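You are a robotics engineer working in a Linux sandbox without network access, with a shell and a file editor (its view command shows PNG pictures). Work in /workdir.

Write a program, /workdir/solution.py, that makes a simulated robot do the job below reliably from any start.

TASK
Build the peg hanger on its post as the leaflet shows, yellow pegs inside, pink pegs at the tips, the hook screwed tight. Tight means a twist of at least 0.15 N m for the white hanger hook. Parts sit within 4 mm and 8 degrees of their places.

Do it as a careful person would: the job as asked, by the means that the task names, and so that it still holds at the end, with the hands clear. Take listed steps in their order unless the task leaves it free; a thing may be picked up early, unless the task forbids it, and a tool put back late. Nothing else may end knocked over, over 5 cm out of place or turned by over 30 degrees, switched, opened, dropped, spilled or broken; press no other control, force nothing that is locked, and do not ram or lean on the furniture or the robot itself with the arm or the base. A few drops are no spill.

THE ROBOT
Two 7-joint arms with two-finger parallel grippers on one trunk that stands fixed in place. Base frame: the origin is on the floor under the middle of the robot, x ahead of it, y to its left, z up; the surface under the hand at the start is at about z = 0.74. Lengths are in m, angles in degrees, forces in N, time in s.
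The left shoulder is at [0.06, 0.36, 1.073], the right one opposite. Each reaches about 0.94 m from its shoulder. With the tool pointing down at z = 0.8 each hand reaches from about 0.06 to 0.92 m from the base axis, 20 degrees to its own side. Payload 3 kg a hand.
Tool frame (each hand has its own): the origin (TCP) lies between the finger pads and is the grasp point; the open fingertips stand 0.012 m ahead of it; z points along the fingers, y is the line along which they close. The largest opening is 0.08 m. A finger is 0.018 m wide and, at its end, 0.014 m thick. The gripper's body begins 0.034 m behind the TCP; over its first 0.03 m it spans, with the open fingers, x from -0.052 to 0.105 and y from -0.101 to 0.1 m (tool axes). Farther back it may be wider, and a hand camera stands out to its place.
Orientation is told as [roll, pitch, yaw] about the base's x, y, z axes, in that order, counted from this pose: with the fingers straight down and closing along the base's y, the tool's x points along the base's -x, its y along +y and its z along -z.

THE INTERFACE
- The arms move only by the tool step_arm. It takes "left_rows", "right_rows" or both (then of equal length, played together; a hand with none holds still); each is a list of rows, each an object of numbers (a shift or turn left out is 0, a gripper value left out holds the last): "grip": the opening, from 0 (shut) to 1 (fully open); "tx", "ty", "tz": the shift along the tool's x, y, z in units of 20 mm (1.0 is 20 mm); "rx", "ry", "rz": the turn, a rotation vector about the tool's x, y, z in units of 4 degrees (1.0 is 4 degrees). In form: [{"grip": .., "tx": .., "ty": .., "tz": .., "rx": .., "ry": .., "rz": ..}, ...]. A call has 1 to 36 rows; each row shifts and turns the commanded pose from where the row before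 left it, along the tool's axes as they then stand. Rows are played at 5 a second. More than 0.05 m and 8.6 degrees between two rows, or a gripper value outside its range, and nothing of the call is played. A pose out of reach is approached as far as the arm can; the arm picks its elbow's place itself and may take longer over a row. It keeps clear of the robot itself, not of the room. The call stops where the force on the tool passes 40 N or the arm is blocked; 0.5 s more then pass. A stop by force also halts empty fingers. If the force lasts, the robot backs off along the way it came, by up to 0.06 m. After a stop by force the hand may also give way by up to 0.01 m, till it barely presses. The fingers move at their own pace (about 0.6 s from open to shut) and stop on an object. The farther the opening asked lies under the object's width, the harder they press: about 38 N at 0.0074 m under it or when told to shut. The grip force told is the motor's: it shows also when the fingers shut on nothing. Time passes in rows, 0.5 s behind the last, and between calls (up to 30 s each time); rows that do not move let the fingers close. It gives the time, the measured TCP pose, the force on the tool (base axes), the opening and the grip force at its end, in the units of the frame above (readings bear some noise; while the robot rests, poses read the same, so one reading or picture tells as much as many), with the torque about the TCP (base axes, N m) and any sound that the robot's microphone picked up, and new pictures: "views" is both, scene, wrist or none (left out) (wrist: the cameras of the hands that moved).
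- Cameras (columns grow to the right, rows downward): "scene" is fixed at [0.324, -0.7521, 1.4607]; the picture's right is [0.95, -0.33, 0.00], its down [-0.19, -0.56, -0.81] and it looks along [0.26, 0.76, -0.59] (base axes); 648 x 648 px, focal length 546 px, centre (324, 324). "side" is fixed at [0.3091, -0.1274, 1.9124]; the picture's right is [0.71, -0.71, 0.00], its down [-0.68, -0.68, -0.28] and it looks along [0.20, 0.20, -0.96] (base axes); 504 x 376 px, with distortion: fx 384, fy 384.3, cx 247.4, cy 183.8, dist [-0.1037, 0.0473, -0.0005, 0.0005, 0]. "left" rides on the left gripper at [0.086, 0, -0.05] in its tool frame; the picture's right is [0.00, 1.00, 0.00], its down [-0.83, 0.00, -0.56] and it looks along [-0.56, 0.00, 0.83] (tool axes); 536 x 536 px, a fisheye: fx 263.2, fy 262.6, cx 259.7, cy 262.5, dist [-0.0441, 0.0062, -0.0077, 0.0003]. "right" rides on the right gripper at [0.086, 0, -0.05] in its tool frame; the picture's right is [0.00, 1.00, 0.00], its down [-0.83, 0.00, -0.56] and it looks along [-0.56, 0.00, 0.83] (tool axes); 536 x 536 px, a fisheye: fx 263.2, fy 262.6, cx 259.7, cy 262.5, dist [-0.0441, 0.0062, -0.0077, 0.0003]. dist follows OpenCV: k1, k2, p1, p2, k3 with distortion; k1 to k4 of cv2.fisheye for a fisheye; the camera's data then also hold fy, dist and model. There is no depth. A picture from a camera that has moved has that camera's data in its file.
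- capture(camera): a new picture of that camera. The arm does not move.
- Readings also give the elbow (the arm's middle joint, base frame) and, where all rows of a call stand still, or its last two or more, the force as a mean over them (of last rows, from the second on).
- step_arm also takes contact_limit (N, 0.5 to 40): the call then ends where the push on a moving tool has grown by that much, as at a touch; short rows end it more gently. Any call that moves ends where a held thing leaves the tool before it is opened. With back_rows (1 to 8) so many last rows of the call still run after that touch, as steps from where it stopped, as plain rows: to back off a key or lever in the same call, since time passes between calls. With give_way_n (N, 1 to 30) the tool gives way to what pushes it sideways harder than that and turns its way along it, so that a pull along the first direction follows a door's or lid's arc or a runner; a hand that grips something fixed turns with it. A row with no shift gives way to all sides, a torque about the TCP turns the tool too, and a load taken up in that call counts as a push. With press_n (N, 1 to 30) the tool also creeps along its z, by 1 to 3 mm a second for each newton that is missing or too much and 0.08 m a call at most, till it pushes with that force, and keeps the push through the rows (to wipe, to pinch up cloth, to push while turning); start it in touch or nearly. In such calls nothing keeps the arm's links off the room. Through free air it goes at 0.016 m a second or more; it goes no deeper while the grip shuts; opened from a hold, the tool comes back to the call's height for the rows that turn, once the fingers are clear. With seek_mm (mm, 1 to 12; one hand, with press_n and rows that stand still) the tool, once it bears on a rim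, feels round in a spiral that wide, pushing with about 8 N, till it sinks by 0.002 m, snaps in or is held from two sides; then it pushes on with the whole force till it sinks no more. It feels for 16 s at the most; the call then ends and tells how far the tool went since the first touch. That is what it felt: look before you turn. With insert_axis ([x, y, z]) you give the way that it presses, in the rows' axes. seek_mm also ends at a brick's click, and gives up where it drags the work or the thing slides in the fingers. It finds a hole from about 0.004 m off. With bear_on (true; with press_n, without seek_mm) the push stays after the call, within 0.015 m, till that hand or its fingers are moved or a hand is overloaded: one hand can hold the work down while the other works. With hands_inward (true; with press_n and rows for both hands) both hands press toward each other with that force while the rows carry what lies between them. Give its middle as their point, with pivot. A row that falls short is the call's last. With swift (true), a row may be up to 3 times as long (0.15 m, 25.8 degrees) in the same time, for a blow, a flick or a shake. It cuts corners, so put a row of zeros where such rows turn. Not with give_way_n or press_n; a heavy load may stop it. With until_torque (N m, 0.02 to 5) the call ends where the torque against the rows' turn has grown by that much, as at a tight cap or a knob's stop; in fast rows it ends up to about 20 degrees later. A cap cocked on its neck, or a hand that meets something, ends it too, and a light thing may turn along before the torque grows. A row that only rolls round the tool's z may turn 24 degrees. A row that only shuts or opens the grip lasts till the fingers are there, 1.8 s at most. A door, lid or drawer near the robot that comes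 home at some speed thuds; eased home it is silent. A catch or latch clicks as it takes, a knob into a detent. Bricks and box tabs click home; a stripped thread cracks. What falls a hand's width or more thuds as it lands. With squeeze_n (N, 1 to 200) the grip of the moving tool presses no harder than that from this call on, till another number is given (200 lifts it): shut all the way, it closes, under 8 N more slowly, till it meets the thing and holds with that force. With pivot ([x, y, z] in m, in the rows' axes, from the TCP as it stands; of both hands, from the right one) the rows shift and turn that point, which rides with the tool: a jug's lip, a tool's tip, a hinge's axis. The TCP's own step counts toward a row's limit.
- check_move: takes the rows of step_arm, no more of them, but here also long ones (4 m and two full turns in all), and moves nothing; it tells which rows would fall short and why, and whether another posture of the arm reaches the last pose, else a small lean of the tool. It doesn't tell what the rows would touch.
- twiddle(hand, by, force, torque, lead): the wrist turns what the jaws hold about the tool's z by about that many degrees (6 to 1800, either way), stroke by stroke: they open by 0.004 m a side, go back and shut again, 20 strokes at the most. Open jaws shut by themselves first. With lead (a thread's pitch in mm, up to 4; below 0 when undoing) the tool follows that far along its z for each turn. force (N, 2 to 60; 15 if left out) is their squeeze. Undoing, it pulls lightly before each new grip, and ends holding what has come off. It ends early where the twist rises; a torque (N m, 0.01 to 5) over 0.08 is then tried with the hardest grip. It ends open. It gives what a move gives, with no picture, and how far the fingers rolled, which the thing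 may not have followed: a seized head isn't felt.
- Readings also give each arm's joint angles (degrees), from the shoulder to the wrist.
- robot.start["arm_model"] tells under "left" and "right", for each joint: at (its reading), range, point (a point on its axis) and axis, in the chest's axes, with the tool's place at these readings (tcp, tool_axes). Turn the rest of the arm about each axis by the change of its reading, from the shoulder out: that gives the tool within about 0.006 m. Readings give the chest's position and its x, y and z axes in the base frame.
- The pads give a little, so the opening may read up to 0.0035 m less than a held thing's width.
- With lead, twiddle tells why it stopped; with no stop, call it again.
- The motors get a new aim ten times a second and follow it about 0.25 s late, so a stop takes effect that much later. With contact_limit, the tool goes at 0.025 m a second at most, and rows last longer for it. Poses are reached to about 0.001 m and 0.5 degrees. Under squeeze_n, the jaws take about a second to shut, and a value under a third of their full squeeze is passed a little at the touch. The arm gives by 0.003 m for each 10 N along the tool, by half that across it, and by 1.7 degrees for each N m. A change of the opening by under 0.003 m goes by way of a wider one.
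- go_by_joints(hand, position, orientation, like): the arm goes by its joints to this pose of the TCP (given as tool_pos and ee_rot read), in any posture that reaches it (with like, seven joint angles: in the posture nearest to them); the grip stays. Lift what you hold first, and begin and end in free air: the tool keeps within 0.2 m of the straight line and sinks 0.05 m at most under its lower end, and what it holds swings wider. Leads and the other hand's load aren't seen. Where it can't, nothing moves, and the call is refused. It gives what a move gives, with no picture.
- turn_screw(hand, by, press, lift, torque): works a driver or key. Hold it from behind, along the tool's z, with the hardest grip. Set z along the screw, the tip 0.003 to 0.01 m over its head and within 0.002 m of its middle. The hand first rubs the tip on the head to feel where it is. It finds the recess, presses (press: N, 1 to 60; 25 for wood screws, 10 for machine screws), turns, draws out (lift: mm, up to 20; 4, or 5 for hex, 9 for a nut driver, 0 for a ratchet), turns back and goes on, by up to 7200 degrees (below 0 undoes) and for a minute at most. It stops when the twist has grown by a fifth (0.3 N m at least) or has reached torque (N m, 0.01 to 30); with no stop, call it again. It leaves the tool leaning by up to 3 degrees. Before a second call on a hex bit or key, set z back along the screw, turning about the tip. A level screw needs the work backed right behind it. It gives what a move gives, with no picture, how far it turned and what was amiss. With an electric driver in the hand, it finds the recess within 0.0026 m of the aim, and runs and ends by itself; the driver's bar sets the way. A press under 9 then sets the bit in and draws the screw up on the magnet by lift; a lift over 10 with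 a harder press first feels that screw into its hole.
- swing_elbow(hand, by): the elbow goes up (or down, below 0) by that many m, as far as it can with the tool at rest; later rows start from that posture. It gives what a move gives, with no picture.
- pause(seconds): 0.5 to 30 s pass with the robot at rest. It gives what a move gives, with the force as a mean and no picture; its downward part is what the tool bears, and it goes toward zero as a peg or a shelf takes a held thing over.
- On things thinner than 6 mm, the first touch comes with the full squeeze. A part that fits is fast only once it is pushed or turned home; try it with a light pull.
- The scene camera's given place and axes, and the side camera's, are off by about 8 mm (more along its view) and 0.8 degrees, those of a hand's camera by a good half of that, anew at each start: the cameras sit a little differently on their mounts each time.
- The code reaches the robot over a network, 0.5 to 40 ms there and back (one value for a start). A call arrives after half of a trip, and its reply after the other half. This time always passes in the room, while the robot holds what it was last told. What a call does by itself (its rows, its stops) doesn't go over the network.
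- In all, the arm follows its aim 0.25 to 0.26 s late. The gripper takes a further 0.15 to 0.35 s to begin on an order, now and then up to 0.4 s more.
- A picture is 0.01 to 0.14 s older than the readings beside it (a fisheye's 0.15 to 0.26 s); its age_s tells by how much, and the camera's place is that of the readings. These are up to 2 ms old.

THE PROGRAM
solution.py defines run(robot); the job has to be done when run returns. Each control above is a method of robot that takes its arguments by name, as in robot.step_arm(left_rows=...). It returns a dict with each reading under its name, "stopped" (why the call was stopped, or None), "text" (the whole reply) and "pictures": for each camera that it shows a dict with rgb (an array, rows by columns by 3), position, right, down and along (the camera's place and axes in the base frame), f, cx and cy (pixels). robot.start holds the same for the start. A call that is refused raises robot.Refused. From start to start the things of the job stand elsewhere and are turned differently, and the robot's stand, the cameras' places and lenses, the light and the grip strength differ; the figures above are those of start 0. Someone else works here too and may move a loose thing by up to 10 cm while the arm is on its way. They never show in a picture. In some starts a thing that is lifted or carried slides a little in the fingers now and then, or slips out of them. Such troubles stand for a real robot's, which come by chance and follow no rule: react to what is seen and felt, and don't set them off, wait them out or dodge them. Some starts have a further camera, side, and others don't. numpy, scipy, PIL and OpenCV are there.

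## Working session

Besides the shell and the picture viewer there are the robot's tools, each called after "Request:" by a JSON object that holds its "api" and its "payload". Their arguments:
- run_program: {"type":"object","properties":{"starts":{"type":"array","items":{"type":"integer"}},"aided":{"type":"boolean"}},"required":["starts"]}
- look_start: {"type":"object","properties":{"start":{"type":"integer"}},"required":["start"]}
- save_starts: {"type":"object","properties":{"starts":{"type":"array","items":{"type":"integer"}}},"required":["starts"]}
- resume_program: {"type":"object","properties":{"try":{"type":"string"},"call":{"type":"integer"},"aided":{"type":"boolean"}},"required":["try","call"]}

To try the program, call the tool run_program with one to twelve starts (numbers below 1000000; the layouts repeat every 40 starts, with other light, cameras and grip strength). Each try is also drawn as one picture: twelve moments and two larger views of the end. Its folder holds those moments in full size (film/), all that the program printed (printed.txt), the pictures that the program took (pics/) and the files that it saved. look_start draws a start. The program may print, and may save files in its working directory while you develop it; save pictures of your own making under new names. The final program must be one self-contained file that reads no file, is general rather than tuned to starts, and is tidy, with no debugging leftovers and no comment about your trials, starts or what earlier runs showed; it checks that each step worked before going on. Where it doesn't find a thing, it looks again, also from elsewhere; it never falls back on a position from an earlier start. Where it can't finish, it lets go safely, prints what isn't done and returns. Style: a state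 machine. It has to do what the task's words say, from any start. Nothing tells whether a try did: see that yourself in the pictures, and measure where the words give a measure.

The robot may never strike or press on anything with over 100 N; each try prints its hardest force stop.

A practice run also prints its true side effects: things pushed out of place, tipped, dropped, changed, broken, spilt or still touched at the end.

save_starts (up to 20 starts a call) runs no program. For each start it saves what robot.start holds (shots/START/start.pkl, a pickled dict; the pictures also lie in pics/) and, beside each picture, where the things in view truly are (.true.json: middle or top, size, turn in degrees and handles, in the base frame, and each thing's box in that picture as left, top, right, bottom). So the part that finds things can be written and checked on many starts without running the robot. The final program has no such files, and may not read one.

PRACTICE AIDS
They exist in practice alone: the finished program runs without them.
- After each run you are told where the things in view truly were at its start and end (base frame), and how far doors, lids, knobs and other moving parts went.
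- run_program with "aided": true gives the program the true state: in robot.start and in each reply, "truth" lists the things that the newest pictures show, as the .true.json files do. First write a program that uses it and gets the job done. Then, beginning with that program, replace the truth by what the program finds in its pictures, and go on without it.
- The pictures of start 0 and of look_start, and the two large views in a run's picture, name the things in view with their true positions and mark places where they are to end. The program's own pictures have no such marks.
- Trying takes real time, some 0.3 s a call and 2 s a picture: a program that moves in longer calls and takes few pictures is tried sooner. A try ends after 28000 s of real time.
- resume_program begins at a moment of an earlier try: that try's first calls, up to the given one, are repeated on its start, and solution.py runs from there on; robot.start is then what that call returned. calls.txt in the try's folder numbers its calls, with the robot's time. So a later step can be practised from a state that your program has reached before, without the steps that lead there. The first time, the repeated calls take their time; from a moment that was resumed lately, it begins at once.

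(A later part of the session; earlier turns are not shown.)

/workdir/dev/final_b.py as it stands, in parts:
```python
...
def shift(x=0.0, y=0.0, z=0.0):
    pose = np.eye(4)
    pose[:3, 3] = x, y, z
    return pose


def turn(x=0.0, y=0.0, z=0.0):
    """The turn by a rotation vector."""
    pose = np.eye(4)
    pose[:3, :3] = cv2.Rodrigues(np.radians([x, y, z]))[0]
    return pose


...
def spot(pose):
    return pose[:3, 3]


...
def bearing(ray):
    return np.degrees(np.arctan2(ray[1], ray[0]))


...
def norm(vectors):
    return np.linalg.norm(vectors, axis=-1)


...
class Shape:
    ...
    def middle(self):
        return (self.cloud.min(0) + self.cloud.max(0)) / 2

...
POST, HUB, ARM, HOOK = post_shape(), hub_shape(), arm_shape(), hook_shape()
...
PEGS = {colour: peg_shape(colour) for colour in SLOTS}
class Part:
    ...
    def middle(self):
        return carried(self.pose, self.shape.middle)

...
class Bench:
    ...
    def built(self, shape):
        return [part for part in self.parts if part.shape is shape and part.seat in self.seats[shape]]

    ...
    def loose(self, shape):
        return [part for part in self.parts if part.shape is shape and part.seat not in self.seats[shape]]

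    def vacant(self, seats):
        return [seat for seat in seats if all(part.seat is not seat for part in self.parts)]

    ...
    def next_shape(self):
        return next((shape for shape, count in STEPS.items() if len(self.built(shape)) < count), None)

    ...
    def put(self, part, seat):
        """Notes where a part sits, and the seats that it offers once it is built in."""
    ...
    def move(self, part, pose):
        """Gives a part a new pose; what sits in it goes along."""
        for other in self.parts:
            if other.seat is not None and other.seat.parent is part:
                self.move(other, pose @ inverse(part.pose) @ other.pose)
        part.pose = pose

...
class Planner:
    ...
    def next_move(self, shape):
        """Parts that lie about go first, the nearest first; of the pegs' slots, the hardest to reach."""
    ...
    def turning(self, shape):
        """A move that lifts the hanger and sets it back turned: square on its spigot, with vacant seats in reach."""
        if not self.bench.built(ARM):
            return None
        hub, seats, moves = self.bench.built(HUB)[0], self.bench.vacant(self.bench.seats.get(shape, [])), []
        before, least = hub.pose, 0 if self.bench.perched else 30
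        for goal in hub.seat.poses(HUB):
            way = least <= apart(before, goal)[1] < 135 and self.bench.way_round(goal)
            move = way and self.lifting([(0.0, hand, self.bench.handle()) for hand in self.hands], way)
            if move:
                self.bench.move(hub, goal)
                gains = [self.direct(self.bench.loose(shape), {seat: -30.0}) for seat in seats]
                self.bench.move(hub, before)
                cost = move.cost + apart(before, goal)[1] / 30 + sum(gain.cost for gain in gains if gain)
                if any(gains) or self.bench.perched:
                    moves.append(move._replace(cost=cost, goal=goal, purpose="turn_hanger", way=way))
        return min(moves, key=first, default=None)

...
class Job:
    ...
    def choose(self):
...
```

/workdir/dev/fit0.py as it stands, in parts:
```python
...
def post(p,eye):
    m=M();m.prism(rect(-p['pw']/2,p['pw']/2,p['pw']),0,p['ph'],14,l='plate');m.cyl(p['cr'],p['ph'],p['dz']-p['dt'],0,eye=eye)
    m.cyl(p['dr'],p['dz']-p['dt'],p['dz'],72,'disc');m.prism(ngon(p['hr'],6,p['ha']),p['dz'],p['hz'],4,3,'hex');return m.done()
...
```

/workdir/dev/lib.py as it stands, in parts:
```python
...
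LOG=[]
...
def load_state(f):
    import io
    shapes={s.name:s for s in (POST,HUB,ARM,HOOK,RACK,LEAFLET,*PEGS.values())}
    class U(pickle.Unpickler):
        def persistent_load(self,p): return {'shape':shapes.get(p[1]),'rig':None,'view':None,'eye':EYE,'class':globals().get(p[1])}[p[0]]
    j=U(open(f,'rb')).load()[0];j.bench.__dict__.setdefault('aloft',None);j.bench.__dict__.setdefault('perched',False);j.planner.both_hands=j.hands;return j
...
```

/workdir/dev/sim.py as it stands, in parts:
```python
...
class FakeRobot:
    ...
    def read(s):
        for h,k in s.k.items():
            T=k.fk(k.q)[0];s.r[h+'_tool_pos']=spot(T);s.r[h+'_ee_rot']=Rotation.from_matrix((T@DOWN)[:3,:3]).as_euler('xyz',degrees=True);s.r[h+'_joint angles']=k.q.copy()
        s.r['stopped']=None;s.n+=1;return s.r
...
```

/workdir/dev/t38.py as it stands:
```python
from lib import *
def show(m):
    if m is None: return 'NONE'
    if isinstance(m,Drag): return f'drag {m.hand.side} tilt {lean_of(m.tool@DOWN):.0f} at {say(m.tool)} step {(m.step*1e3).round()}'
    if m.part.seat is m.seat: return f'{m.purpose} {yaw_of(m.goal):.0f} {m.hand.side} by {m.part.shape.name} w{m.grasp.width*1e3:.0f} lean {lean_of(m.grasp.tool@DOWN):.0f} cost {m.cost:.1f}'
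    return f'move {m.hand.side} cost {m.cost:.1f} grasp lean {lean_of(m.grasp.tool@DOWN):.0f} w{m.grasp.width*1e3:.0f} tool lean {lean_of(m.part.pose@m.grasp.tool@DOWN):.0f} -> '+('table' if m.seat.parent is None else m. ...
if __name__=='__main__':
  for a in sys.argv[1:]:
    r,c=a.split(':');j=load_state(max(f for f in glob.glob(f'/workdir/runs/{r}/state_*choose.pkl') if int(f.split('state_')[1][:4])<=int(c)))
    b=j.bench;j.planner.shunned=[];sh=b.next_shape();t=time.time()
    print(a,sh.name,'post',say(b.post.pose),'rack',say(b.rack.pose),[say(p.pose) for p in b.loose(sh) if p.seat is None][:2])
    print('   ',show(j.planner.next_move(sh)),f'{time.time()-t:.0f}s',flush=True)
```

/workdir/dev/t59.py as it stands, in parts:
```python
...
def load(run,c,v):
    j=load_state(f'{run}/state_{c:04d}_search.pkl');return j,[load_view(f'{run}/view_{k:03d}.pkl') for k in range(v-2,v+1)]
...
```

Request:
{"api": "run_program", "payload": {"starts": [108,109,110,111,112,113,114,115,116,117,118,119]}}

```text
start 108: the program ran to its end; ended at 1105 s after 771 calls; force stops 0; side effects: none; picture: runs/040_start108/film.png
truly, at the start (base frame, m): white hanger hub middle [0.702, 0.008, 0.765], turned 107.0 degrees; blue hanger arm middle [0.471, 0.297, 0.75], turned 154.0 degrees; yellow hanger peg middle [0.426, -0.097, 0.778], turned -86.0 degrees; pink hanger peg middle [0.43, -0.147, 0.778], turned -86.0 degrees; blue hanger arm middle [0.538, 0.025, 0.75], turned 113.0 degrees; yellow hanger peg middle [0.479, -0.194, 0.778], turned -86.0 degrees; pink hanger peg middle [0.472, -0.094, 0.778], turned -86.0 degrees; blue hanger arm middle [0.658, 0.442, 0.75], turned -66.0 degrees; yellow hanger peg middle [0.433, -0.197, 0.778], turned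 -86.0 degrees; pink hanger peg middle [0.475, -0.144, 0.778], turned -86.0 degrees; blue hanger arm middle [0.756, 0.232, 0.75], turned 95.0 degrees; yellow hanger peg middle [0.521, -0.141, 0.778], turned -86.0 degrees; pink hanger peg middle [0.518, -0.091, 0.778], turned -86.0 degrees; blue hanger arm middle [0.552, 0.478, 0.75], turned -122.0 degrees; yellow hanger peg middle [0.525, -0.19, 0.778], turned -86.0 degrees; pink hanger peg middle [0.571, -0.187, 0.778], turned -86.0 degrees
truly, at the end (base frame, m): white hanger hub middle [0.66, 0.15, 0.843], turned -30.0 degrees; blue hanger arm middle [0.58, 0.195, 0.846], turned 151.0 degrees; yellow hanger peg middle [0.743, 0.197, 0.822], turned -150.0 degrees; pink hanger peg middle [0.66, 0.007, 0.822], turned -90.0 degrees; blue hanger arm middle [0.66, 0.242, 0.846], turned 90.0 degrees; yellow hanger peg middle [0.577, 0.102, 0.822], turned 31.0 degrees; pink hanger peg middle [0.66, 0.294, 0.822], turned -90.0 degrees; blue hanger arm middle [0.66, 0.059, 0.846], turned -90.0 degrees; yellow hanger peg middle [0.576, 0.197, 0.822], turned -28.0 degrees; pink hanger peg middle [0.535, 0.078, 0.822], turned 32.0 degrees; blue hanger arm middle [0.581, 0.104, 0.846], turned -150.0 degrees; yellow hanger peg middle [0.66, 0.055, 0.822], turned -90.0 degrees; pink hanger peg middle [0.784, 0.079, 0.822], turned -30.0 degrees; blue hanger arm middle [0.739, 0.105, 0.846], turned -30.0 degrees; yellow hanger peg middle [0.66, 0.246, 0.822], turned -90.0 degrees; pink hanger peg middle [0.533, 0.22, 0.822], turned -29.0 degrees
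The hanger is built.

start 109: the program ran to its end; ended at 1250 s after 875 calls; force stops 0; side effects: none; picture: runs/040_start109/film.png
truly, at the start (base frame, m): white hanger hub middle [0.839, -0.133, 0.765], turned 178.0 degrees; blue hanger arm middle [0.56, -0.034, 0.75], turned 94.0 degrees; yellow hanger peg middle [0.589, -0.155, 0.778], turned -91.0 degrees; pink hanger peg middle [0.588, -0.205, 0.778], turned -91.0 degrees; blue hanger arm middle [0.663, -0.005, 0.75], turned 152.0 degrees; yellow hanger peg middle [0.632, -0.256, 0.778], turned -91.0 degrees; pink hanger peg middle [0.635, -0.156, 0.778], turned -91.0 degrees; blue hanger arm middle [0.727, 0.21, 0.75], turned -109.0 degrees; yellow hanger peg middle [0.586, -0.255, 0.778], turned -91.0 degrees; pink hanger peg middle [0.634, -0.206, 0.778], turned -91.0 degrees; blue hanger arm middle [0.539, 0.173, 0.75], turned -152.0 degrees; yellow hanger peg middle [0.68, -0.207, 0.778], turned -91.0 degrees; pink hanger peg middle [0.681, -0.157, 0.778], turned -91.0 degrees; blue hanger arm middle [0.84, 0.193, 0.75], turned 60.0 degrees; yellow hanger peg middle [0.678, -0.257, 0.778], turned -91.0 degrees; pink hanger peg middle [0.724, -0.258, 0.778], turned -91.0 degrees
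truly, at the end (base frame, m): white hanger hub middle [0.76, 0.05, 0.843], turned 90.0 degrees; blue hanger arm middle [0.76, 0.142, 0.846], turned 90.0 degrees; yellow hanger peg middle [0.76, -0.045, 0.822], turned 90.0 degrees; pink hanger peg middle [0.883, 0.125, 0.822], turned -149.0 degrees; blue hanger arm middle [0.68, 0.096, 0.846], turned 150.0 degrees; yellow hanger peg middle [0.677, 0.002, 0.822], turned -150.0 degrees; pink hanger peg middle [0.884, -0.023, 0.822], turned 149.0 degrees; blue hanger arm middle [0.839, 0.003, 0.846], turned -31.0 degrees; yellow hanger peg middle [0.843, 0.002, 0.822], turned 149.0 degrees; pink hanger peg middle [0.635, -0.022, 0.822], turned -150.0 degrees; blue hanger arm middle [0.838, 0.097, 0.846], turned 31.0 degrees; yellow hanger peg middle [0.842, 0.099, 0.822], turned 31.0 degrees; pink hanger peg middle [0.635, 0.122, 0.822], turned 150.0 degrees; blue hanger arm middle [0.76, -0.042, 0.846], turned -90.0 degrees; yellow hanger peg middle [0.759, 0.146, 0.822], turned 90.0 degrees; pink hanger peg middle [0.76, -0.094, 0.822], turned -90.0 degrees
The hanger is built.

start 110: the program ran to its end; ended at 980 s after 624 calls; force stops 0; side effects: none; picture: runs/040_start110/film.png
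truly, at the start (base frame, m): white hanger hub middle [0.774, -0.026, 0.765], turned 93.0 degrees; blue hanger arm middle [0.691, 0.167, 0.75], turned -178.0 degrees; yellow hanger peg middle [0.601, -0.166, 0.778], turned -75.0 degrees; pink hanger peg middle [0.614, -0.214, 0.778], turned -75.0 degrees; blue hanger arm middle [0.613, 0.372, 0.75], turned 62.0 degrees; yellow hanger peg middle [0.672, -0.25, 0.778], turned -75.0 degrees; pink hanger peg middle [0.645, -0.153, 0.778], turned -75.0 degrees; blue hanger arm middle [0.637, 0.084, 0.75], turned -35.0 degrees; yellow hanger peg middle [0.627, -0.262, 0.778], turned -75.0 degrees; pink hanger peg middle [0.659, -0.202, 0.778], turned -75.0 degrees; blue hanger arm middle [0.77, 0.361, 0.75], turned -25.0 degrees; yellow hanger peg middle [0.703, -0.19, 0.778], turned -75.0 degrees; pink hanger peg middle [0.69, -0.141, 0.778], turned -75.0 degrees; blue hanger arm middle [0.778, 0.26, 0.75], turned -177.0 degrees; yellow hanger peg middle [0.716, -0.238, 0.778], turned -75.0 degrees; pink hanger peg middle [0.76, -0.226, 0.778], turned -75.0 degrees
truly, at the end (base frame, m): white hanger hub middle [0.81, 0.1, 0.843], turned -149.0 degrees; blue hanger arm middle [0.891, 0.056, 0.846], turned -28.0 degrees; yellow hanger peg middle [0.728, 0.051, 0.822], turned 31.0 degrees; pink hanger peg middle [0.615, -0.215, 0.778], turned -75.0 degrees; blue hanger arm middle [0.808, 0.191, 0.846], turned 92.0 degrees; yellow hanger peg middle [0.672, -0.251, 0.778], turned -74.0 degrees; pink hanger peg middle [0.645, -0.155, 0.778], turned -75.0 degrees; blue hanger arm middle [0.811, 0.008, 0.846], turned -89.0 degrees; yellow hanger peg middle [0.811, 0.004, 0.822], turned 91.0 degrees; pink hanger peg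 middle [0.659, -0.203, 0.778], turned -75.0 degrees; blue hanger arm middle [0.73, 0.144, 0.846], turned 151.0 degrees; yellow hanger peg middle [0.726, 0.146, 0.822], turned -29.0 degrees; pink hanger peg middle [0.689, -0.142, 0.778], turned -74.0 degrees; blue hanger arm middle [0.732, 0.053, 0.846], turned -148.0 degrees; yellow hanger peg middle [0.808, 0.196, 0.822], turned -89.0 degrees; pink hanger peg middle [0.76, -0.226, 0.778], turned -74.0 degrees
There is no way to bring the next yellow peg.
Not done: 1 x yellow peg not placed, 6 x pink peg not placed

start 111: the program ran to its end; ended at 1105 s after 745 calls; force stops 0; side effects: none; picture: runs/040_start111/film.png
truly, at the start (base frame, m): white hanger hub middle [0.789, -0.161, 0.765], turned -89.0 degrees; blue hanger arm middle [0.47, 0.311, 0.75], turned 61.0 degrees; yellow hanger peg middle [0.505, -0.143, 0.778], turned -91.0 degrees; pink hanger peg middle [0.504, -0.193, 0.778], turned -91.0 degrees; blue hanger arm middle [0.71, 0.236, 0.75], turned 145.0 degrees; yellow hanger peg middle [0.549, -0.243, 0.778], turned -91.0 degrees; pink hanger peg middle [0.551, -0.143, 0.778], turned -91.0 degrees; blue hanger arm middle [0.506, 0.086, 0.75], turned -48.0 degrees; yellow hanger peg middle [0.503, -0.242, 0.778], turned -91.0 degrees; pink hanger peg middle [0.55, -0.193, 0.778], turned -91.0 degrees; blue hanger arm middle [0.713, -0.066, 0.75], turned -168.0 degrees; yellow hanger peg middle [0.596, -0.194, 0.778], turned -91.0 degrees; pink hanger peg middle [0.597, -0.144, 0.778], turned -91.0 degrees; blue hanger arm middle [0.635, 0.371, 0.75], turned 170.0 degrees; yellow hanger peg middle [0.595, -0.244, 0.778], turned -91.0 degrees; pink hanger peg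 middle [0.641, -0.245, 0.778], turned -91.0 degrees
truly, at the end (base frame, m): white hanger hub middle [0.66, 0.05, 0.843], turned -90.0 degrees; blue hanger arm middle [0.66, -0.042, 0.846], turned -90.0 degrees; yellow hanger peg middle [0.743, 0.002, 0.822], turned 147.0 degrees; pink hanger peg middle [0.661, 0.194, 0.822], turned -90.0 degrees; blue hanger arm middle [0.739, 0.004, 0.846], turned -30.0 degrees; yellow hanger peg middle [0.577, 0.098, 0.822], turned 151.0 degrees; pink hanger peg middle [0.785, 0.121, 0.822], turned -151.0 degrees; blue hanger arm middle [0.581, 0.004, 0.846], turned -149.0 degrees; yellow hanger peg middle [0.743, 0.097, 0.822], turned -150.0 degrees; pink hanger peg middle [0.536, -0.023, 0.822], turned 31.0 degrees; blue hanger arm middle [0.661, 0.142, 0.846], turned 89.0 degrees; yellow hanger peg middle [0.661, 0.146, 0.822], turned -90.0 degrees; pink hanger peg middle [0.784, -0.023, 0.822], turned -31.0 degrees; blue hanger arm middle [0.58, 0.096, 0.846], turned 150.0 degrees; yellow hanger peg middle [0.577, 0.001, 0.822], turned -149.0 degrees; pink hanger peg middle [0.66, -0.094, 0.822], turned -90.0 degrees
The hanger is built.

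start 112: the program ran to its end; ended at 1198 s after 786 calls; force stops 0; side effects: none; picture: runs/040_start112/film.png
truly, at the start (base frame, m): white hanger hub middle [0.765, -0.026, 0.765], turned -66.0 degrees; blue hanger arm middle [0.542, 0.398, 0.75], turned 146.0 degrees; yellow hanger peg middle [0.454, -0.007, 0.778], turned -87.0 degrees; pink hanger peg middle [0.456, -0.057, 0.778], turned -87.0 degrees; blue hanger arm middle [0.444, 0.184, 0.75], turned -63.0 degrees; yellow hanger peg middle [0.505, -0.105, 0.778], turned -87.0 degrees; pink hanger peg middle [0.499, -0.005, 0.778], turned -87.0 degrees; blue hanger arm middle [0.641, 0.504, 0.75], turned -18.0 degrees; yellow hanger peg middle [0.459, -0.107, 0.778], turned -87.0 degrees; pink hanger peg middle [0.502, -0.055, 0.778], turned -87.0 degrees; blue hanger arm middle [0.427, 0.302, 0.75], turned -154.0 degrees; yellow hanger peg middle [0.548, -0.052, 0.778], turned -87.0 degrees; pink hanger peg middle [0.545, -0.002, 0.778], turned -87.0 degrees; blue hanger arm middle [0.561, 0.25, 0.75], turned 42.0 degrees; yellow hanger peg middle [0.551, -0.102, 0.778], turned -87.0 degrees; pink hanger peg middle [0.597, -0.1, 0.778], turned -87.0 degrees
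truly, at the end (base frame, m): white hanger hub middle [0.66, 0.15, 0.843], turned -30.0 degrees; blue hanger arm middle [0.739, 0.197, 0.846], turned 31.0 degrees; yellow hanger peg middle [0.661, 0.054, 0.822], turned -89.0 degrees; pink hanger peg middle [0.661, 0.007, 0.822], turned -89.0 degrees; blue hanger arm middle [0.581, 0.104, 0.846], turned -150.0 degrees; yellow hanger peg middle [0.742, 0.199, 0.822], turned -149.0 degrees; pink hanger peg middle [0.659, 0.294, 0.822], turned -88.0 degrees; blue hanger arm middle [0.74, 0.105, 0.846], turned -29.0 degrees; yellow hanger peg middle [0.577, 0.102, 0.822], turned 31.0 degrees; pink hanger peg middle [0.534, 0.221, 0.822], turned -29.0 degrees; blue hanger arm middle [0.58, 0.195, 0.846], turned 151.0 degrees; yellow hanger peg middle [0.743, 0.103, 0.822], turned 151.0 degrees; pink hanger peg middle [0.785, 0.079, 0.822], turned 151.0 degrees; blue hanger arm middle [0.66, 0.242, 0.846], turned 90.0 degrees; yellow hanger peg middle [0.66, 0.247, 0.822], turned -90.0 degrees; pink hanger peg middle [0.535, 0.078, 0.822], turned 30.0 degrees
Setback: the arm is not where it was.
The hanger is built.

start 113: the program ran to its end; ended at 1172 s after 787 calls; force stops 0; side effects: none; picture: runs/040_start113/film.png
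truly, at the start (base frame, m): white hanger hub middle [0.823, -0.118, 0.765], turned -74.0 degrees; blue hanger arm middle [0.582, 0.386, 0.75], turned -52.0 degrees; yellow hanger peg middle [0.537, -0.109, 0.778], turned -104.0 degrees; pink hanger peg middle [0.525, -0.158, 0.778], turned -104.0 degrees; blue hanger arm middle [0.45, 0.068, 0.75], turned -154.0 degrees; yellow hanger peg middle [0.557, -0.217, 0.778], turned -104.0 degrees; pink hanger peg middle [0.581, -0.12, 0.778], turned -104.0 degrees; blue hanger arm middle [0.572, 0.087, 0.75], turned -91.0 degrees; yellow hanger peg middle [0.513, -0.206, 0.778], turned -104.0 degrees; pink hanger peg middle [0.569, -0.169, 0.778], turned -104.0 degrees; blue hanger arm middle [0.716, 0.416, 0.75], turned 18.0 degrees; yellow hanger peg middle [0.614, -0.18, 0.778], turned -104.0 degrees; pink hanger peg middle [0.626, -0.131, 0.778], turned -104.0 degrees; blue hanger arm middle [0.504, 0.21, 0.75], turned 167.0 degrees; yellow hanger peg middle [0.602, -0.228, 0.778], turned -104.0 degrees; pink hanger peg middle [0.647, -0.239, 0.778], turned -104.0 degrees
truly, at the end (base frame, m): white hanger hub middle [0.71, 0.1, 0.843], turned -30.0 degrees; blue hanger arm middle [0.71, 0.008, 0.846], turned -90.0 degrees; yellow hanger peg middle [0.793, 0.052, 0.822], turned 150.0 degrees; pink hanger peg middle [0.836, 0.171, 0.822], turned -150.0 degrees; blue hanger arm middle [0.631, 0.146, 0.846], turned 150.0 degrees; yellow hanger peg middle [0.711, 0.196, 0.822], turned -90.0 degrees; pink hanger peg middle [0.835, 0.028, 0.822], turned 150.0 degrees; blue hanger arm middle [0.631, 0.054, 0.846], turned -150.0 degrees; yellow hanger peg middle [0.794, 0.148, 0.822], turned -150.0 degrees; pink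 hanger peg middle [0.586, 0.028, 0.822], turned 30.0 degrees; blue hanger arm middle [0.79, 0.145, 0.846], turned 30.0 degrees; yellow hanger peg middle [0.627, 0.148, 0.822], turned 151.0 degrees; pink hanger peg middle [0.711, -0.043, 0.822], turned -90.0 degrees; blue hanger arm middle [0.711, 0.191, 0.846], turned 90.0 degrees; yellow hanger peg middle [0.628, 0.053, 0.822], turned -150.0 degrees; pink hanger peg middle [0.586, 0.172, 0.822], turned 149.0 degrees
Setback: the arm is not where it was.
Setback: the arm slipped out.
The hanger is built.

start 114: the program ran to its end; ended at 1155 s after 772 calls; force stops 0; side effects: none; picture: runs/040_start114/film.png
truly, at the start (base frame, m): white hanger hub middle [0.684, -0.098, 0.765], turned -95.0 degrees; blue hanger arm middle [0.489, -0.002, 0.75], turned -128.0 degrees; yellow hanger peg middle [0.48, -0.218, 0.778], turned -83.0 degrees; pink hanger peg middle [0.486, -0.268, 0.778], turned -83.0 degrees; blue hanger arm middle [0.76, 0.108, 0.75], turned 108.0 degrees; yellow hanger peg middle [0.538, -0.312, 0.778], turned -83.0 degrees; pink hanger peg middle [0.525, -0.212, 0.778], turned -83.0 degrees; blue hanger arm middle [0.677, 0.217, 0.75], turned -2.0 degrees; yellow hanger peg middle [0.492, -0.317, 0.778], turned -83.0 degrees; pink hanger peg middle [0.532, -0.262, 0.778], turned -83.0 degrees; blue hanger arm middle [0.488, 0.153, 0.75], turned 55.0 degrees; yellow hanger peg middle [0.577, -0.256, 0.778], turned -83.0 degrees; pink hanger peg middle [0.571, -0.207, 0.778], turned -83.0 degrees; blue hanger arm middle [0.651, 0.385, 0.75], turned 51.0 degrees; yellow hanger peg middle [0.584, -0.306, 0.778], turned -83.0 degrees; pink hanger peg middle [0.629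, -0.3, 0.778], turned -83.0 degrees
truly, at the end (base frame, m): white hanger hub middle [0.66, 0.05, 0.843], turned -150.0 degrees; blue hanger arm middle [0.66, 0.141, 0.846], turned 90.0 degrees; yellow hanger peg middle [0.743, 0.003, 0.822], turned 151.0 degrees; pink hanger peg middle [0.661, -0.094, 0.822], turned -90.0 degrees; blue hanger arm middle [0.581, 0.004, 0.846], turned -150.0 degrees; yellow hanger peg middle [0.577, 0.097, 0.822], turned 151.0 degrees; pink hanger peg middle [0.784, 0.121, 0.822], turned 30.0 degrees; blue hanger arm middle [0.739, 0.095, 0.846], turned 30.0 degrees; yellow hanger peg middle [0.66, 0.146, 0.822], turned -91.0 degrees; pink hanger peg middle [0.66, 0.193, 0.822], turned -90.0 degrees; blue hanger arm middle [0.581, 0.095, 0.846], turned 151.0 degrees; yellow hanger peg middle [0.66, -0.046, 0.822], turned -90.0 degrees; pink hanger peg middle [0.785, -0.021, 0.822], turned -29.0 degrees; blue hanger arm middle [0.74, 0.004, 0.846], turned -29.0 degrees; yellow hanger peg middle [0.578, 0.001, 0.822], turned -149.0 degrees; pink hanger peg middle [0.535, 0.12, 0.822], turned 152.0 degrees
The hanger is built.

start 115: the program ran to its end; ended at 1044 s after 734 calls; force stops 0; side effects: none; picture: runs/040_start115/film.png
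truly, at the start (base frame, m): white hanger hub middle [0.783, 0.011, 0.765], turned -142.0 degrees; blue hanger arm middle [0.519, 0.228, 0.75], turned 160.0 degrees; yellow hanger peg middle [0.469, -0.051, 0.778], turned -71.0 degrees; pink hanger peg middle [0.485, -0.098, 0.778], turned -71.0 degrees; blue hanger arm middle [0.579, 0.421, 0.75], turned -96.0 degrees; yellow hanger peg middle [0.544, -0.131, 0.778], turned -71.0 degrees; pink hanger peg middle [0.512, -0.036, 0.778], turned -71.0 degrees; blue hanger arm middle [0.518, 0.108, 0.75], turned -91.0 degrees; yellow hanger peg middle [0.501, -0.146, 0.778], turned -71.0 degrees; pink hanger peg middle [0.528, -0.083, 0.778], turned -71.0 degrees; blue hanger arm middle [0.708, 0.248, 0.75], turned 142.0 degrees; yellow hanger peg middle [0.572, -0.069, 0.778], turned -71.0 degrees; pink hanger peg middle [0.556, -0.021, 0.778], turned -71.0 degrees; blue hanger arm middle [0.68, 0.547, 0.75], turned -140.0 degrees; yellow hanger peg middle [0.588, -0.116, 0.778], turned -71.0 degrees; pink hanger peg middle [0.631, -0.101, 0.778], turned -71.0 degrees
truly, at the end (base frame, m): white hanger hub middle [0.71, 0.15, 0.843], turned -91.0 degrees; blue hanger arm middle [0.63, 0.196, 0.846], turned 150.0 degrees; yellow hanger peg middle [0.627, 0.199, 0.822], turned -30.0 degrees; pink hanger peg middle [0.585, 0.079, 0.822], turned 29.0 degrees; blue hanger arm middle [0.79, 0.195, 0.846], turned 30.0 degrees; yellow hanger peg middle [0.627, 0.103, 0.822], turned 30.0 degrees; pink hanger peg middle [0.709, 0.006, 0.822], turned -91.0 degrees; blue hanger arm middle [0.709, 0.058, 0.846], turned -90.0 degrees; yellow hanger peg middle [0.793, 0.198, 0.822], turned -150.0 degrees; pink hanger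 peg middle [0.585, 0.222, 0.822], turned -31.0 degrees; blue hanger arm middle [0.71, 0.242, 0.846], turned 90.0 degrees; yellow hanger peg middle [0.709, 0.055, 0.822], turned -90.0 degrees; pink hanger peg middle [0.835, 0.222, 0.822], turned -150.0 degrees; blue hanger arm middle [0.788, 0.103, 0.846], turned -30.0 degrees; yellow hanger peg middle [0.71, 0.246, 0.822], turned -90.0 degrees; pink hanger peg middle [0.71, 0.294, 0.822], turned -90.0 degrees
The hanger is built.

start 116: the program ran to its end; ended at 1222 s after 903 calls; force stops 0; side effects: none; picture: runs/040_start116/film.png
truly, at the start (base frame, m): white hanger hub middle [0.773, -0.02, 0.765], turned 8.0 degrees; blue hanger arm middle [0.527, 0.429, 0.75], turned -94.0 degrees; yellow hanger peg middle [0.551, -0.13, 0.778], turned -108.0 degrees; pink hanger peg middle [0.535, -0.178, 0.778], turned -108.0 degrees; blue hanger arm middle [0.712, 0.221, 0.75], turned 149.0 degrees; yellow hanger peg middle [0.563, -0.24, 0.778], turned -108.0 degrees; pink hanger peg middle [0.594, -0.145, 0.778], turned -108.0 degrees; blue hanger arm middle [0.672, 0.371, 0.75], turned 19.0 degrees; yellow hanger peg middle [0.519, -0.226, 0.778], turned -108.0 degrees; pink hanger peg middle [0.579, -0.192, 0.778], turned -108.0 degrees; blue hanger arm middle [0.574, 0.264, 0.75], turned 140.0 degrees; yellow hanger peg middle [0.622, -0.207, 0.778], turned -108.0 degrees; pink hanger peg middle [0.638, -0.159, 0.778], turned -108.0 degrees; blue hanger arm middle [0.589, 0.105, 0.75], turned -122.0 degrees; yellow hanger peg middle [0.607, -0.254, 0.778], turned -108.0 degrees; pink hanger peg middle [0.651, -0.269, 0.778], turned -108.0 degrees
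truly, at the end (base frame, m): white hanger hub middle [0.71, 0.1, 0.843], turned 30.0 degrees; blue hanger arm middle [0.71, 0.008, 0.846], turned -90.0 degrees; yellow hanger peg middle [0.793, 0.052, 0.822], turned 151.0 degrees; pink hanger peg middle [0.835, 0.028, 0.822], turned 151.0 degrees; blue hanger arm middle [0.631, 0.146, 0.846], turned 150.0 degrees; yellow hanger peg middle [0.711, 0.196, 0.822], turned -90.0 degrees; pink hanger peg middle [0.835, 0.171, 0.822], turned -149.0 degrees; blue hanger arm middle [0.711, 0.192, 0.846], turned 90.0 degrees; yellow hanger peg middle [0.793, 0.147, 0.822], turned -150.0 degrees; pink hanger peg middle [0.709, -0.044, 0.822], turned -90.0 degrees; blue hanger arm middle [0.79, 0.145, 0.846], turned 30.0 degrees; yellow hanger peg middle [0.628, 0.148, 0.822], turned 150.0 degrees; pink hanger peg middle [0.712, 0.244, 0.822], turned -90.0 degrees; blue hanger arm middle [0.631, 0.054, 0.846], turned -150.0 degrees; yellow hanger peg middle [0.627, 0.053, 0.822], turned -151.0 degrees; pink hanger peg middle [0.587, 0.173, 0.822], turned -30.0 degrees
Setback: the pink peg does not go in.
The hanger is built.

start 117: the program ran to its end; ended at 1069 s after 742 calls; force stops 0; side effects: none; picture: runs/040_start117/film.png
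truly, at the start (base frame, m): white hanger hub middle [0.689, -0.132, 0.765], turned -43.0 degrees; blue hanger arm middle [0.56, 0.336, 0.75], turned 24.0 degrees; yellow hanger peg middle [0.434, -0.097, 0.778], turned -106.0 degrees; pink hanger peg middle [0.42, -0.145, 0.778], turned -106.0 degrees; blue hanger arm middle [0.719, 0.396, 0.75], turned 123.0 degrees; yellow hanger peg middle [0.45, -0.206, 0.778], turned -106.0 degrees; pink hanger peg middle [0.478, -0.11, 0.778], turned -106.0 degrees; blue hanger arm middle [0.382, 0.351, 0.75], turned -125.0 degrees; yellow hanger peg middle [0.406, -0.193, 0.778], turned -106.0 degrees; pink hanger peg middle [0.464, -0.158, 0.778], turned -106.0 degrees; blue hanger arm middle [0.784, 0.205, 0.75], turned -77.0 degrees; yellow hanger peg middle [0.508, -0.171, 0.778], turned -106.0 degrees; pink hanger peg middle [0.522, -0.123, 0.778], turned -106.0 degrees; blue hanger arm middle [0.502, 0.149, 0.75], turned -89.0 degrees; yellow hanger peg middle [0.494, -0.219, 0.778], turned -106.0 degrees; pink hanger peg middle [0.538, -0.232, 0.778], turned -106.0 degrees
truly, at the end (base frame, m): white hanger hub middle [0.66, 0.05, 0.843], turned 149.0 degrees; blue hanger arm middle [0.661, 0.142, 0.846], turned 89.0 degrees; yellow hanger peg middle [0.743, 0.097, 0.822], turned -149.0 degrees; pink hanger peg middle [0.662, 0.195, 0.822], turned -90.0 degrees; blue hanger arm middle [0.739, 0.003, 0.846], turned -30.0 degrees; yellow hanger peg middle [0.576, 0.097, 0.822], turned -28.0 degrees; pink hanger peg middle [0.785, 0.12, 0.822], turned -150.0 degrees; blue hanger arm middle [0.661, -0.041, 0.846], turned -89.0 degrees; yellow hanger peg middle [0.662, 0.147, 0.822], turned -90.0 degrees; pink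 hanger peg middle [0.534, 0.12, 0.822], turned -29.0 degrees; blue hanger arm middle [0.74, 0.095, 0.846], turned 29.0 degrees; yellow hanger peg middle [0.661, -0.045, 0.822], turned -89.0 degrees; pink hanger peg middle [0.784, -0.023, 0.822], turned -31.0 degrees; blue hanger arm middle [0.581, 0.005, 0.846], turned -150.0 degrees; yellow hanger peg middle [0.577, 0.002, 0.822], turned 30.0 degrees; pink hanger peg middle [0.662, -0.094, 0.822], turned -89.0 degrees
The hanger is built.

start 118: the program ran to its end; ended at 1528 s after 1027 calls; force stops 0; side effects: none; picture: runs/040_start118/film.png
truly, at the start (base frame, m): white hanger hub middle [0.69, -0.093, 0.765], turned -91.0 degrees; blue hanger arm middle [0.482, 0.257, 0.75], turned 82.0 degrees; yellow hanger peg middle [0.648, -0.228, 0.778], turned -81.0 degrees; pink hanger peg middle [0.655, -0.277, 0.778], turned -81.0 degrees; blue hanger arm middle [0.592, 0.32, 0.75], turned -41.0 degrees; yellow hanger peg middle [0.708, -0.32, 0.778], turned -81.0 degrees; pink hanger peg middle [0.693, -0.221, 0.778], turned -81.0 degrees; blue hanger arm middle [0.878, 0.356, 0.75], turned 75.0 degrees; yellow hanger peg middle [0.663, -0.327, 0.778], turned -81.0 degrees; pink hanger peg middle [0.701, -0.27, 0.778], turned -81.0 degrees; blue hanger arm middle [0.727, 0.251, 0.75], turned -31.0 degrees; yellow hanger peg middle [0.746, -0.264, 0.778], turned -81.0 degrees; pink hanger peg middle [0.739, -0.214, 0.778], turned -81.0 degrees; blue hanger arm middle [0.854, 0.091, 0.75], turned -68.0 degrees; yellow hanger peg middle [0.754, -0.313, 0.778], turned -81.0 degrees; pink hanger peg middle [0.799, -0.306, 0.778], turned -81.0 degrees
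truly, at the end (base frame, m): white hanger hub middle [0.76, 0.05, 0.843], turned 89.0 degrees; blue hanger arm middle [0.681, 0.004, 0.846], turned -149.0 degrees; yellow hanger peg middle [0.759, -0.045, 0.822], turned 89.0 degrees; pink hanger peg middle [0.637, 0.123, 0.822], turned 150.0 degrees; blue hanger arm middle [0.84, 0.096, 0.846], turned 30.0 degrees; yellow hanger peg middle [0.678, 0.002, 0.822], turned -150.0 degrees; pink hanger peg middle [0.761, 0.194, 0.822], turned -91.0 degrees; blue hanger arm middle [0.681, 0.097, 0.846], turned 150.0 degrees; yellow hanger peg middle [0.678, 0.099, 0.822], turned 150.0 degrees; pink hanger peg middle [0.884, -0.022, 0.822], turned 150.0 degrees; blue hanger arm middle [0.839, 0.004, 0.846], turned -30.0 degrees; yellow hanger peg middle [0.761, 0.146, 0.822], turned 92.0 degrees; pink hanger peg middle [0.884, 0.122, 0.822], turned -150.0 degrees; blue hanger arm middle [0.761, 0.142, 0.846], turned 90.0 degrees; yellow hanger peg middle [0.843, 0.098, 0.822], turned 31.0 degrees; pink hanger peg middle [0.759, -0.094, 0.822], turned -89.0 degrees
Setback: the fingers missed the arm.
Setback: the arm is not where it was.
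Setback: the pink peg slipped out.
The hanger is built.

start 119: the program ran to its end; ended at 1248 s after 820 calls; force stops 0; side effects: none; picture: runs/040_start119/film.png
truly, at the start (base frame, m): white hanger hub middle [0.926, -0.21, 0.765], turned 163.0 degrees; blue hanger arm middle [0.661, 0.185, 0.75], turned -126.0 degrees; yellow hanger peg middle [0.594, -0.175, 0.778], turned -92.0 degrees; pink hanger peg middle [0.592, -0.225, 0.778], turned -92.0 degrees; blue hanger arm middle [0.545, 0.058, 0.75], turned -69.0 degrees; yellow hanger peg middle [0.636, -0.277, 0.778], turned -92.0 degrees; pink hanger peg middle [0.64, -0.177, 0.778], turned -92.0 degrees; blue hanger arm middle [0.704, -0.095, 0.75], turned -20.0 degrees; yellow hanger peg middle [0.59, -0.275, 0.778], turned -92.0 degrees; pink hanger peg middle [0.638, -0.227, 0.778], turned -92.0 degrees; blue hanger arm middle [0.473, 0.307, 0.75], turned 109.0 degrees; yellow hanger peg middle [0.684, -0.228, 0.778], turned -92.0 degrees; pink hanger peg middle [0.686, -0.179, 0.778], turned -92.0 degrees; blue hanger arm middle [0.74, 0.438, 0.75], turned 4.0 degrees; yellow hanger peg middle [0.682, -0.278, 0.778], turned -92.0 degrees; pink hanger peg middle [0.728, -0.28, 0.778], turned -92.0 degrees
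truly, at the end (base frame, m): white hanger hub middle [0.71, 0.05, 0.843], turned 150.0 degrees; blue hanger arm middle [0.789, 0.096, 0.846], turned 30.0 degrees; yellow hanger peg middle [0.793, 0.003, 0.822], turned -30.0 degrees; pink hanger peg middle [0.709, 0.195, 0.822], turned -89.0 degrees; blue hanger arm middle [0.63, 0.096, 0.846], turned 151.0 degrees; yellow hanger peg middle [0.711, -0.046, 0.822], turned -88.0 degrees; pink hanger peg middle [0.834, 0.122, 0.822], turned -149.0 degrees; blue hanger arm middle [0.631, 0.005, 0.846], turned -150.0 degrees; yellow hanger peg middle [0.709, 0.146, 0.822], turned -89.0 degrees; pink hanger peg middle [0.585, -0.022, 0.822], turned -150.0 degrees; blue hanger arm middle [0.709, 0.142, 0.846], turned 91.0 degrees; yellow hanger peg middle [0.627, 0.097, 0.822], turned 151.0 degrees; pink hanger peg middle [0.585, 0.121, 0.822], turned 149.0 degrees; blue hanger arm middle [0.711, -0.041, 0.846], turned -89.0 degrees; yellow hanger peg middle [0.627, 0.002, 0.822], turned -150.0 degrees; pink hanger peg middle [0.711, -0.093, 0.822], turned -89.0 degrees
Setback: the left hand did not arrive (stopped in row 2 (left hand): the arm was blocked; the commanded pose is now the measured one).
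Setback: the arm is not where it was.
Setback: the pink peg is not in its seat.
The hanger is built.
```

```bash
cd /workdir; cmp solution.py dev/final_b.py && echo same; python - <<'E'
import json,glob,numpy as np
for r in ('040_start119','038_start39'):
    print(r, open(f'runs/{r}/printed.txt').read()[:300])
E
head -5 runs/040_start119/calls.txt; ls runs/040_start119 | head; ls runs/040_start110/pics | tail -6
```

```text
same
040_start119 Setback: the left hand did not arrive (stopped in row 2 (left hand): the arm was blocked; the commanded pose is now the measured one).
Setback: the arm is not where it was.
Setback: the pink peg is not in its seat.
The hanger is built.

038_start39 Setback: the left hand did not arrive (stopped in row 2 (left hand): the arm was blocked; the commanded pose is now the measured one).
Setback: the arm is not where it was.
Setback: the arm slipped out.
Setback: the yellow peg is not where it was.
The hanger is built.

1 2.3 s step_arm
2 3.7 s step_arm
3 4.7 s pause
4 4.7 s capture
5 6.5 s step_arm
calls.txt
film
film.png
pics
printed.txt
solution.py
645_left.json
645_left.png
657_left.json
657_left.png
673_left.json
673_left.png
```

View /workdir/runs/040_start110/film.png

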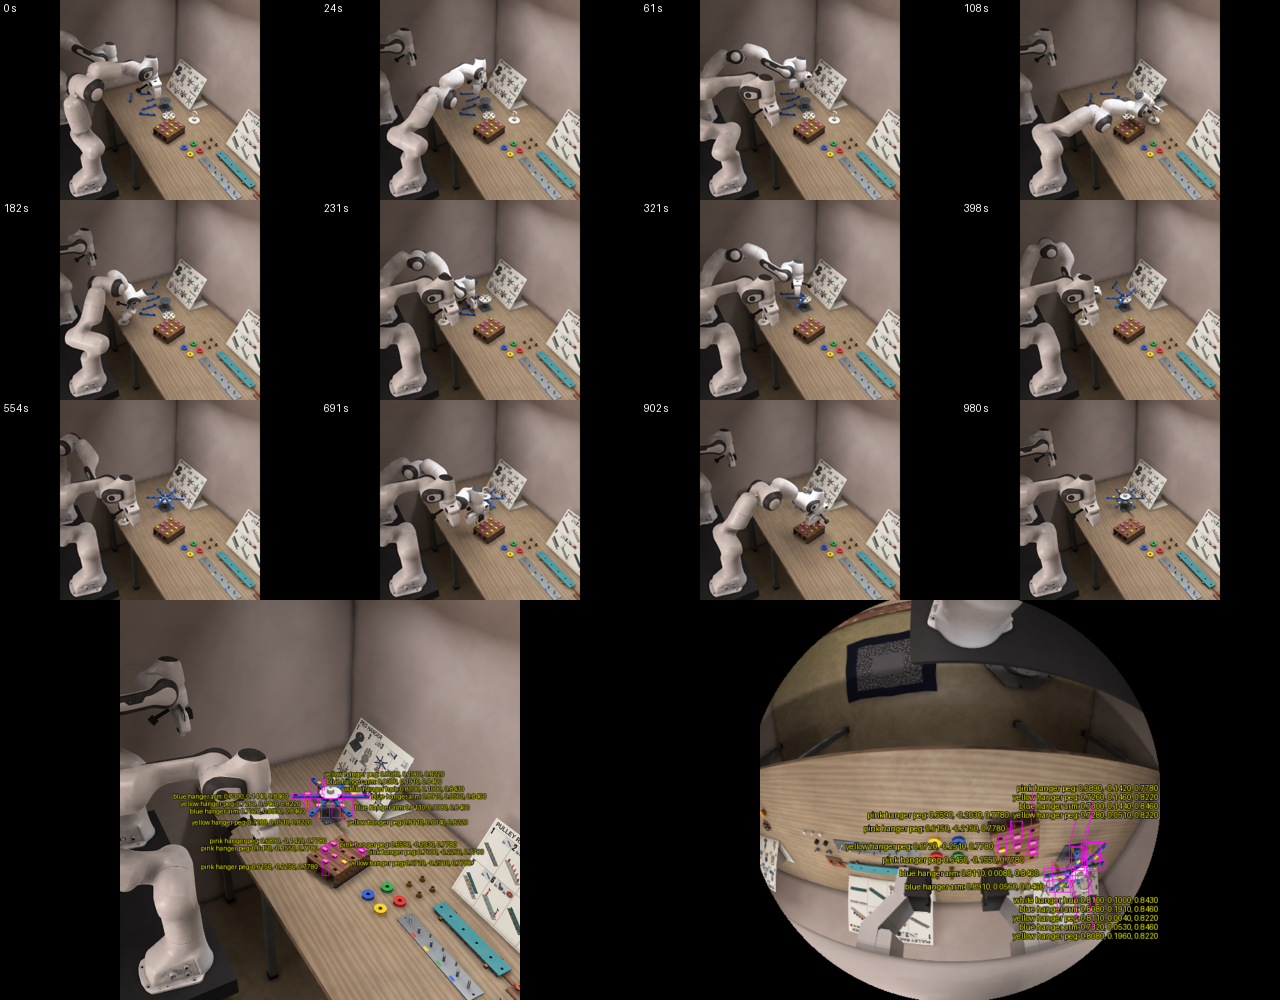

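```bash
cd /workdir; export OMP_NUM_THREADS=1 OPENBLAS_NUM_THREADS=1; cat > dev/t74.py <<'E'
from t38 import *
f=max(f for f in glob.glob('/workdir/runs/039_start70/state_*choose.pkl') if int(f.split('state_')[1][:4])<=560)
for hy in map(int,sys.argv[1:]):
    j=load_state(f);b=j.bench;Y=PEGS['yellow']
    seats=sorted(b.vacant(b.seats[Y]),key=lambda s:abs(bearing(spot(s.pose)-spot(b.post.pose))+30))
    pegs=sorted(b.loose(Y),key=lambda p:norm(p.middle[:2]-[.672,-.251]))
    for s,p in zip(seats[1:],pegs[1:]): p.pose=s.pose;b.put(p,s)
    b.built(HOOK)[0].pose=shift(*spot(b.built(HOOK)[0].pose))@turn(z=hy);out=[]
    for i in range(5):
        if b.next_shape() is not Y: break
        LOG.clear();m=j.planner.next_move(Y) or j.planner.turning(Y)
        out.append(show(m)[:42]+str([l[1:] for l in LOG if 'turning' in l[0]]))
        if m is None: break
        if m.purpose=='turn_hanger': b.move(b.built(HUB)[0],m.goal)
        else: m.part.pose=m.goal;b.put(m.part,m.seat)
    print(hy,' | '.join(out),flush=True)
E
cd dev; (timeout 200 python t74.py 0 30 60 90 120 150 > /tmp/a.txt 2>&1 &) ; timeout 200 python t74.py 15 45 75 105 135 165 > /tmp/b.txt 2>&1; sleep 3; cat /tmp/a.txt /tmp/b.txt | sed 's/np.float64//g' | cut -c1-260; cd ..; for r in 040_start119 038_start39; do awk '{printf "%s:%s:%s ",$1,$2,substr($4,1,2)}' runs/$r/calls.txt | cut -c1-1500; echo; done; python - <<'E'
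import json,glob,numpy as np
for f in sorted(glob.glob('/workdir/runs/040_start119/pics/*.json'))[:30]:
    j=json.load(open(f))
    if 'position' in j: print(f[-14:-5],np.round(np.array(j['position'])*1000),end='; ')
E
```

```text
0 NONE[(60, 'left', (3.8), [None]), (120, 'left', (5.5), [None]), (-60, 'left', 1.6, [None])]
30 turn_hanger -90 left by hook w9 lean 20 co[(60, 'left', 4.6, [None]), (120, 'left', (6.0), [None]), (-120, 'left', (2.6), [1.7]), (-60, 'left', 1.6, [None])] | move right cost 1.7 grasp lean 10 w14 tool[]
60 turn_hanger -90 left by hook w9 lean 30 co[(60, 'left', 4.6, [None]), (-120, 'left', (3.8), [1.7]), (-60, 'left', (3.8), [None])] | move right cost 1.7 grasp lean 10 w14 tool[]
90 NONE[(60, 'left', (2.5), [None]), (120, 'left', (2.5), [None]), (-60, 'left', 4.6, [None])]
120 turn_hanger -90 left by hook w50 lean 20 c[(60, 'left', (1.5), [None]), (120, 'left', (3.8), [None]), (-120, 'left', (5.6), [1.7]), (-60, 'left', 4.6, [None])] | move right cost 1.7 grasp lean 10 w14 tool[]
150 turn_hanger -90 left by hook w50 lean 20 c[(60, 'left', 1.6, [None]), (-120, 'left', (6.0), [1.7]), (-60, 'left', (2.6), [None])] | move right cost 1.7 grasp lean 10 w14 tool[]
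15 NONE[(60, 'left', (4.7), [None]), (120, 'left', (5.2), [None]), (-60, 'left', (1.6), [None])]
45 turn_hanger -90 left by hook w9 lean 20 co[(60, 'left', (4.5), [None]), (-120, 'left', (2.1), [1.7]), (-60, 'left', (2.0), [None])] | move right cost 1.7 grasp lean 10 w14 tool[]
75 NONE[(60, 'left', (5.1), [None]), (-60, 'left', (4.8), [None])]
105 NONE[(60, 'left', 1.6, [None]), (120, 'left', (2.0), [None]), (-60, 'left', 4.6, [None])]
135 turn_hanger -90 left by hook w50 lean 20 c[(60, 'left', (1.4), [None]), (-120, 'left', (5.3), [1.7]), (-60, 'left', (5.1), [None])] | move right cost 1.7 grasp lean 10 w14 tool[]
165 NONE[(60, 'left', (2.0), [None]), (-60, 'left', (1.7), [None])]
1:2.3:st 2:3.7:st 3:4.7:pa 4:4.7:ca 5:6.5:st 6:7.5:pa 7:7.5:ca 8:10.3:st 9:13.3:st 10:14.3:pa 11:14.3:ca 12:16.1:st 13:17.1:pa 14:17.1:ca 15:22.6:st 16:23.7:pa 17:23.7:ca 18:26.6:st 19:27.6:pa 20:27.6:ca 21:29.8:st 22:30.8:pa 23:30.8:ca 24:33.7:st 25:34.7:pa 26:34.7:ca 27:36.4:go 28:37.9:go 29:39.7:st 30:41.6:st 31:42.6:pa 32:42.7:ca 33:49.6:st 34:52.9:st 35:53.9:pa 36:53.9:ca 37:56.8:st 38:57.8:pa 39:57.8:ca 40:59.2:st 41:60.3:pa 42:60.3:ca 43:63.2:st 44:64.3:pa 45:64.3:ca 46:66.3:go 47:67.8:go 48:69.5:st 49:71.3:st 50:72.3:pa 51:72.3:ca 52:91.1:st 53:95.9:st 54:96.9:pa 55:96.9:ca 56:98.1:st 57:100.2:st 58:101.0:st 59:101.7:st 60:102.4:st 61:103.1:st 62:104.2:st 63:105.4:st 64:108.3:st 65:109.3:pa 66:109.3:ca 67:111.1:st 68:111.9:st 69:112.6:st 70:113.3:st 71:114.0:st 72:115.2:st 73:116.2:pa 74:119.7:st 75:121.1:st 76:122.2:st 77:123.8:st 78:124.9:pa 79:124.9:ca 80:128.5:st 81:131.0:go 82:132.6:go 83:134.5:st 84:135.6:st 85:139.3:st 86:140.3:pa 87:140.3:ca 88:141.8:st 89:143.9:st 90:144.7:st 91:145.4:st 92:146.5:st 93:147.7:st 94:148.8:st 95:150.7:st 96:152.5:st 97:154.5:go 98:156.0:go 99:157.9:st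 100:160.9:st 101:161.9:pa 102:162.0:ca 103:163.4:st 104:164.2:st 105:164.9:st 106:165.6:st 107:166.3:st 108:168.0:st 109:169.0:pa 110:170.6:st 111:171.9:st 112:173.2:st 113:174.7:st 114:175.8:st 115:176.8:pa 116:176.8:ca 117:187.5:st 118:191.7:st 119:192.7:pa 120:192.7:ca 121:194.2:st 122:196.1:st 123:196.8:st 124:197.6:st 125:198.7:st 126:199.8:st 127:203.1:st 128:204.2:pa 129:204

1:2.2:st 2:4.4:st 3:5.4:pa 4:5.4:ca 5:7.8:st 6:8.8:pa 7:8.8:ca 8:11.5:st 9:13.7:st 10:14.7:pa 11:14.7:ca 12:16.3:st 13:17.4:pa 14:17.4:ca 15:22.3:st 16:23.3:pa 17:23.3:ca 18:26.1:st 19:27.1:pa 20:27.1:ca 21:28.5:st 22:29.6:pa 23:29.6:ca 24:32.4:st 25:33.4:pa 26:33.4:ca 27:35.3:st 28:37.4:go 29:39.1:st 30:40.2:pa 31:40.2:ca 32:47.0:st 33:51.0:st 34:52.0:pa 35:52.0:ca 36:55.6:st 37:56.6:pa 38:56.6:ca 39:58.0:st 40:59.0:pa 41:59.0:ca 42:61.9:st 43:62.9:pa 44:62.9:ca 45:64.9:go 46:66.4:go 47:68.1:st 48:69.9:st 49:70.9:pa 50:70.9:ca 51:90.5:st 52:95.3:st 53:96.4:pa 54:96.4:ca 55:97.5:st 56:99.6:st 57:100.5:st 58:101.6:st 59:102.5:st 60:104.3:st 61:105.9:go 62:107.3:go 63:108.8:st 64:109.8:pa 65:109.8:ca 66:111.2:st 67:111.9:st 68:112.6:st 69:113.3:st 70:114.1:st 71:116.2:st 72:117.3:st 73:118.8:st 74:119.8:pa 75:121.0:st 76:122.1:st 77:124.4:st 78:125.4:pa 79:125.4:ca 80:128.4:st 81:130.7:go 82:132.2:go 83:134.7:st 84:135.9:st 85:139.7:st 86:140.8:pa 87:140.8:ca 88:142.2:st 89:144.4:st 90:145.3:st 91:146.4:st 92:147.6:st 93:149.5:st 94:151.3:st 95:153.3:go 96:154.8:go 97:156.6:st 98:159.5:st 99:160.5:pa 100:160.5:ca 101:162.1:st 102:162.8:st 103:163.5:st 104:164.2:st 105:164.9:st 106:167.1:st 107:168.4:st 108:169.7:st 109:170.8:st 110:171.9:st 111:172.9:pa 112:173.0:ca 113:183.6:st 114:188.4:st 115:189.5:pa 116:189.5:ca 117:191.5:st 118:193.4:st 119:194.2:st 120:194.9:st 121:195.6:st 122:196.3:st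 123:197.4:st 124:198.5:st 125:201.8:st 126:202.8:pa 127:202.8:ca 128:204.3:st 129:205

/000_left [ 512.  267. 1076.]; 000_right [ 470. -286. 1144.]; 000_scene [ 949. -683. 1609.]; /000_side [ 153. -816. 1243.]; /004_left [ 412.  280. 1170.]; /008_left [ 574.  281. 1150.]; 013_right [ 414. -200. 1172.]; 016_right [ 574. -198. 1150.]; 020_right [ 616.   87. 1012.]; 023_right [614. -14. 990.]; 027_right [591. -25. 995.]; 030_right [706. -55. 980.]; 038_right [753.  56. 992.]; /043_left [ 622.   -5. 1010.]; /047_left [610.  96. 992.]; /050_left [587. 108. 996.]; /054_left [697. 149. 981.]; /061_left [757.  43. 990.]; 067_right [ 828. -302.  822.]; 080_right [594. -18. 884.]; 095_right [ 604.  -17. 1020.]; /105_left [626. 142. 849.]; /123_left [839. 121. 936.]; /138_left [838. 121. 945.]; 143_right [ 623. -147.  875.]; 153_right [377. -66. 846.]; 165_right [569.   8. 848.]; 174_right [584. 127. 935.]; 187_right [585. 125. 946.]; 191_right [487.  11. 848.]; 
```

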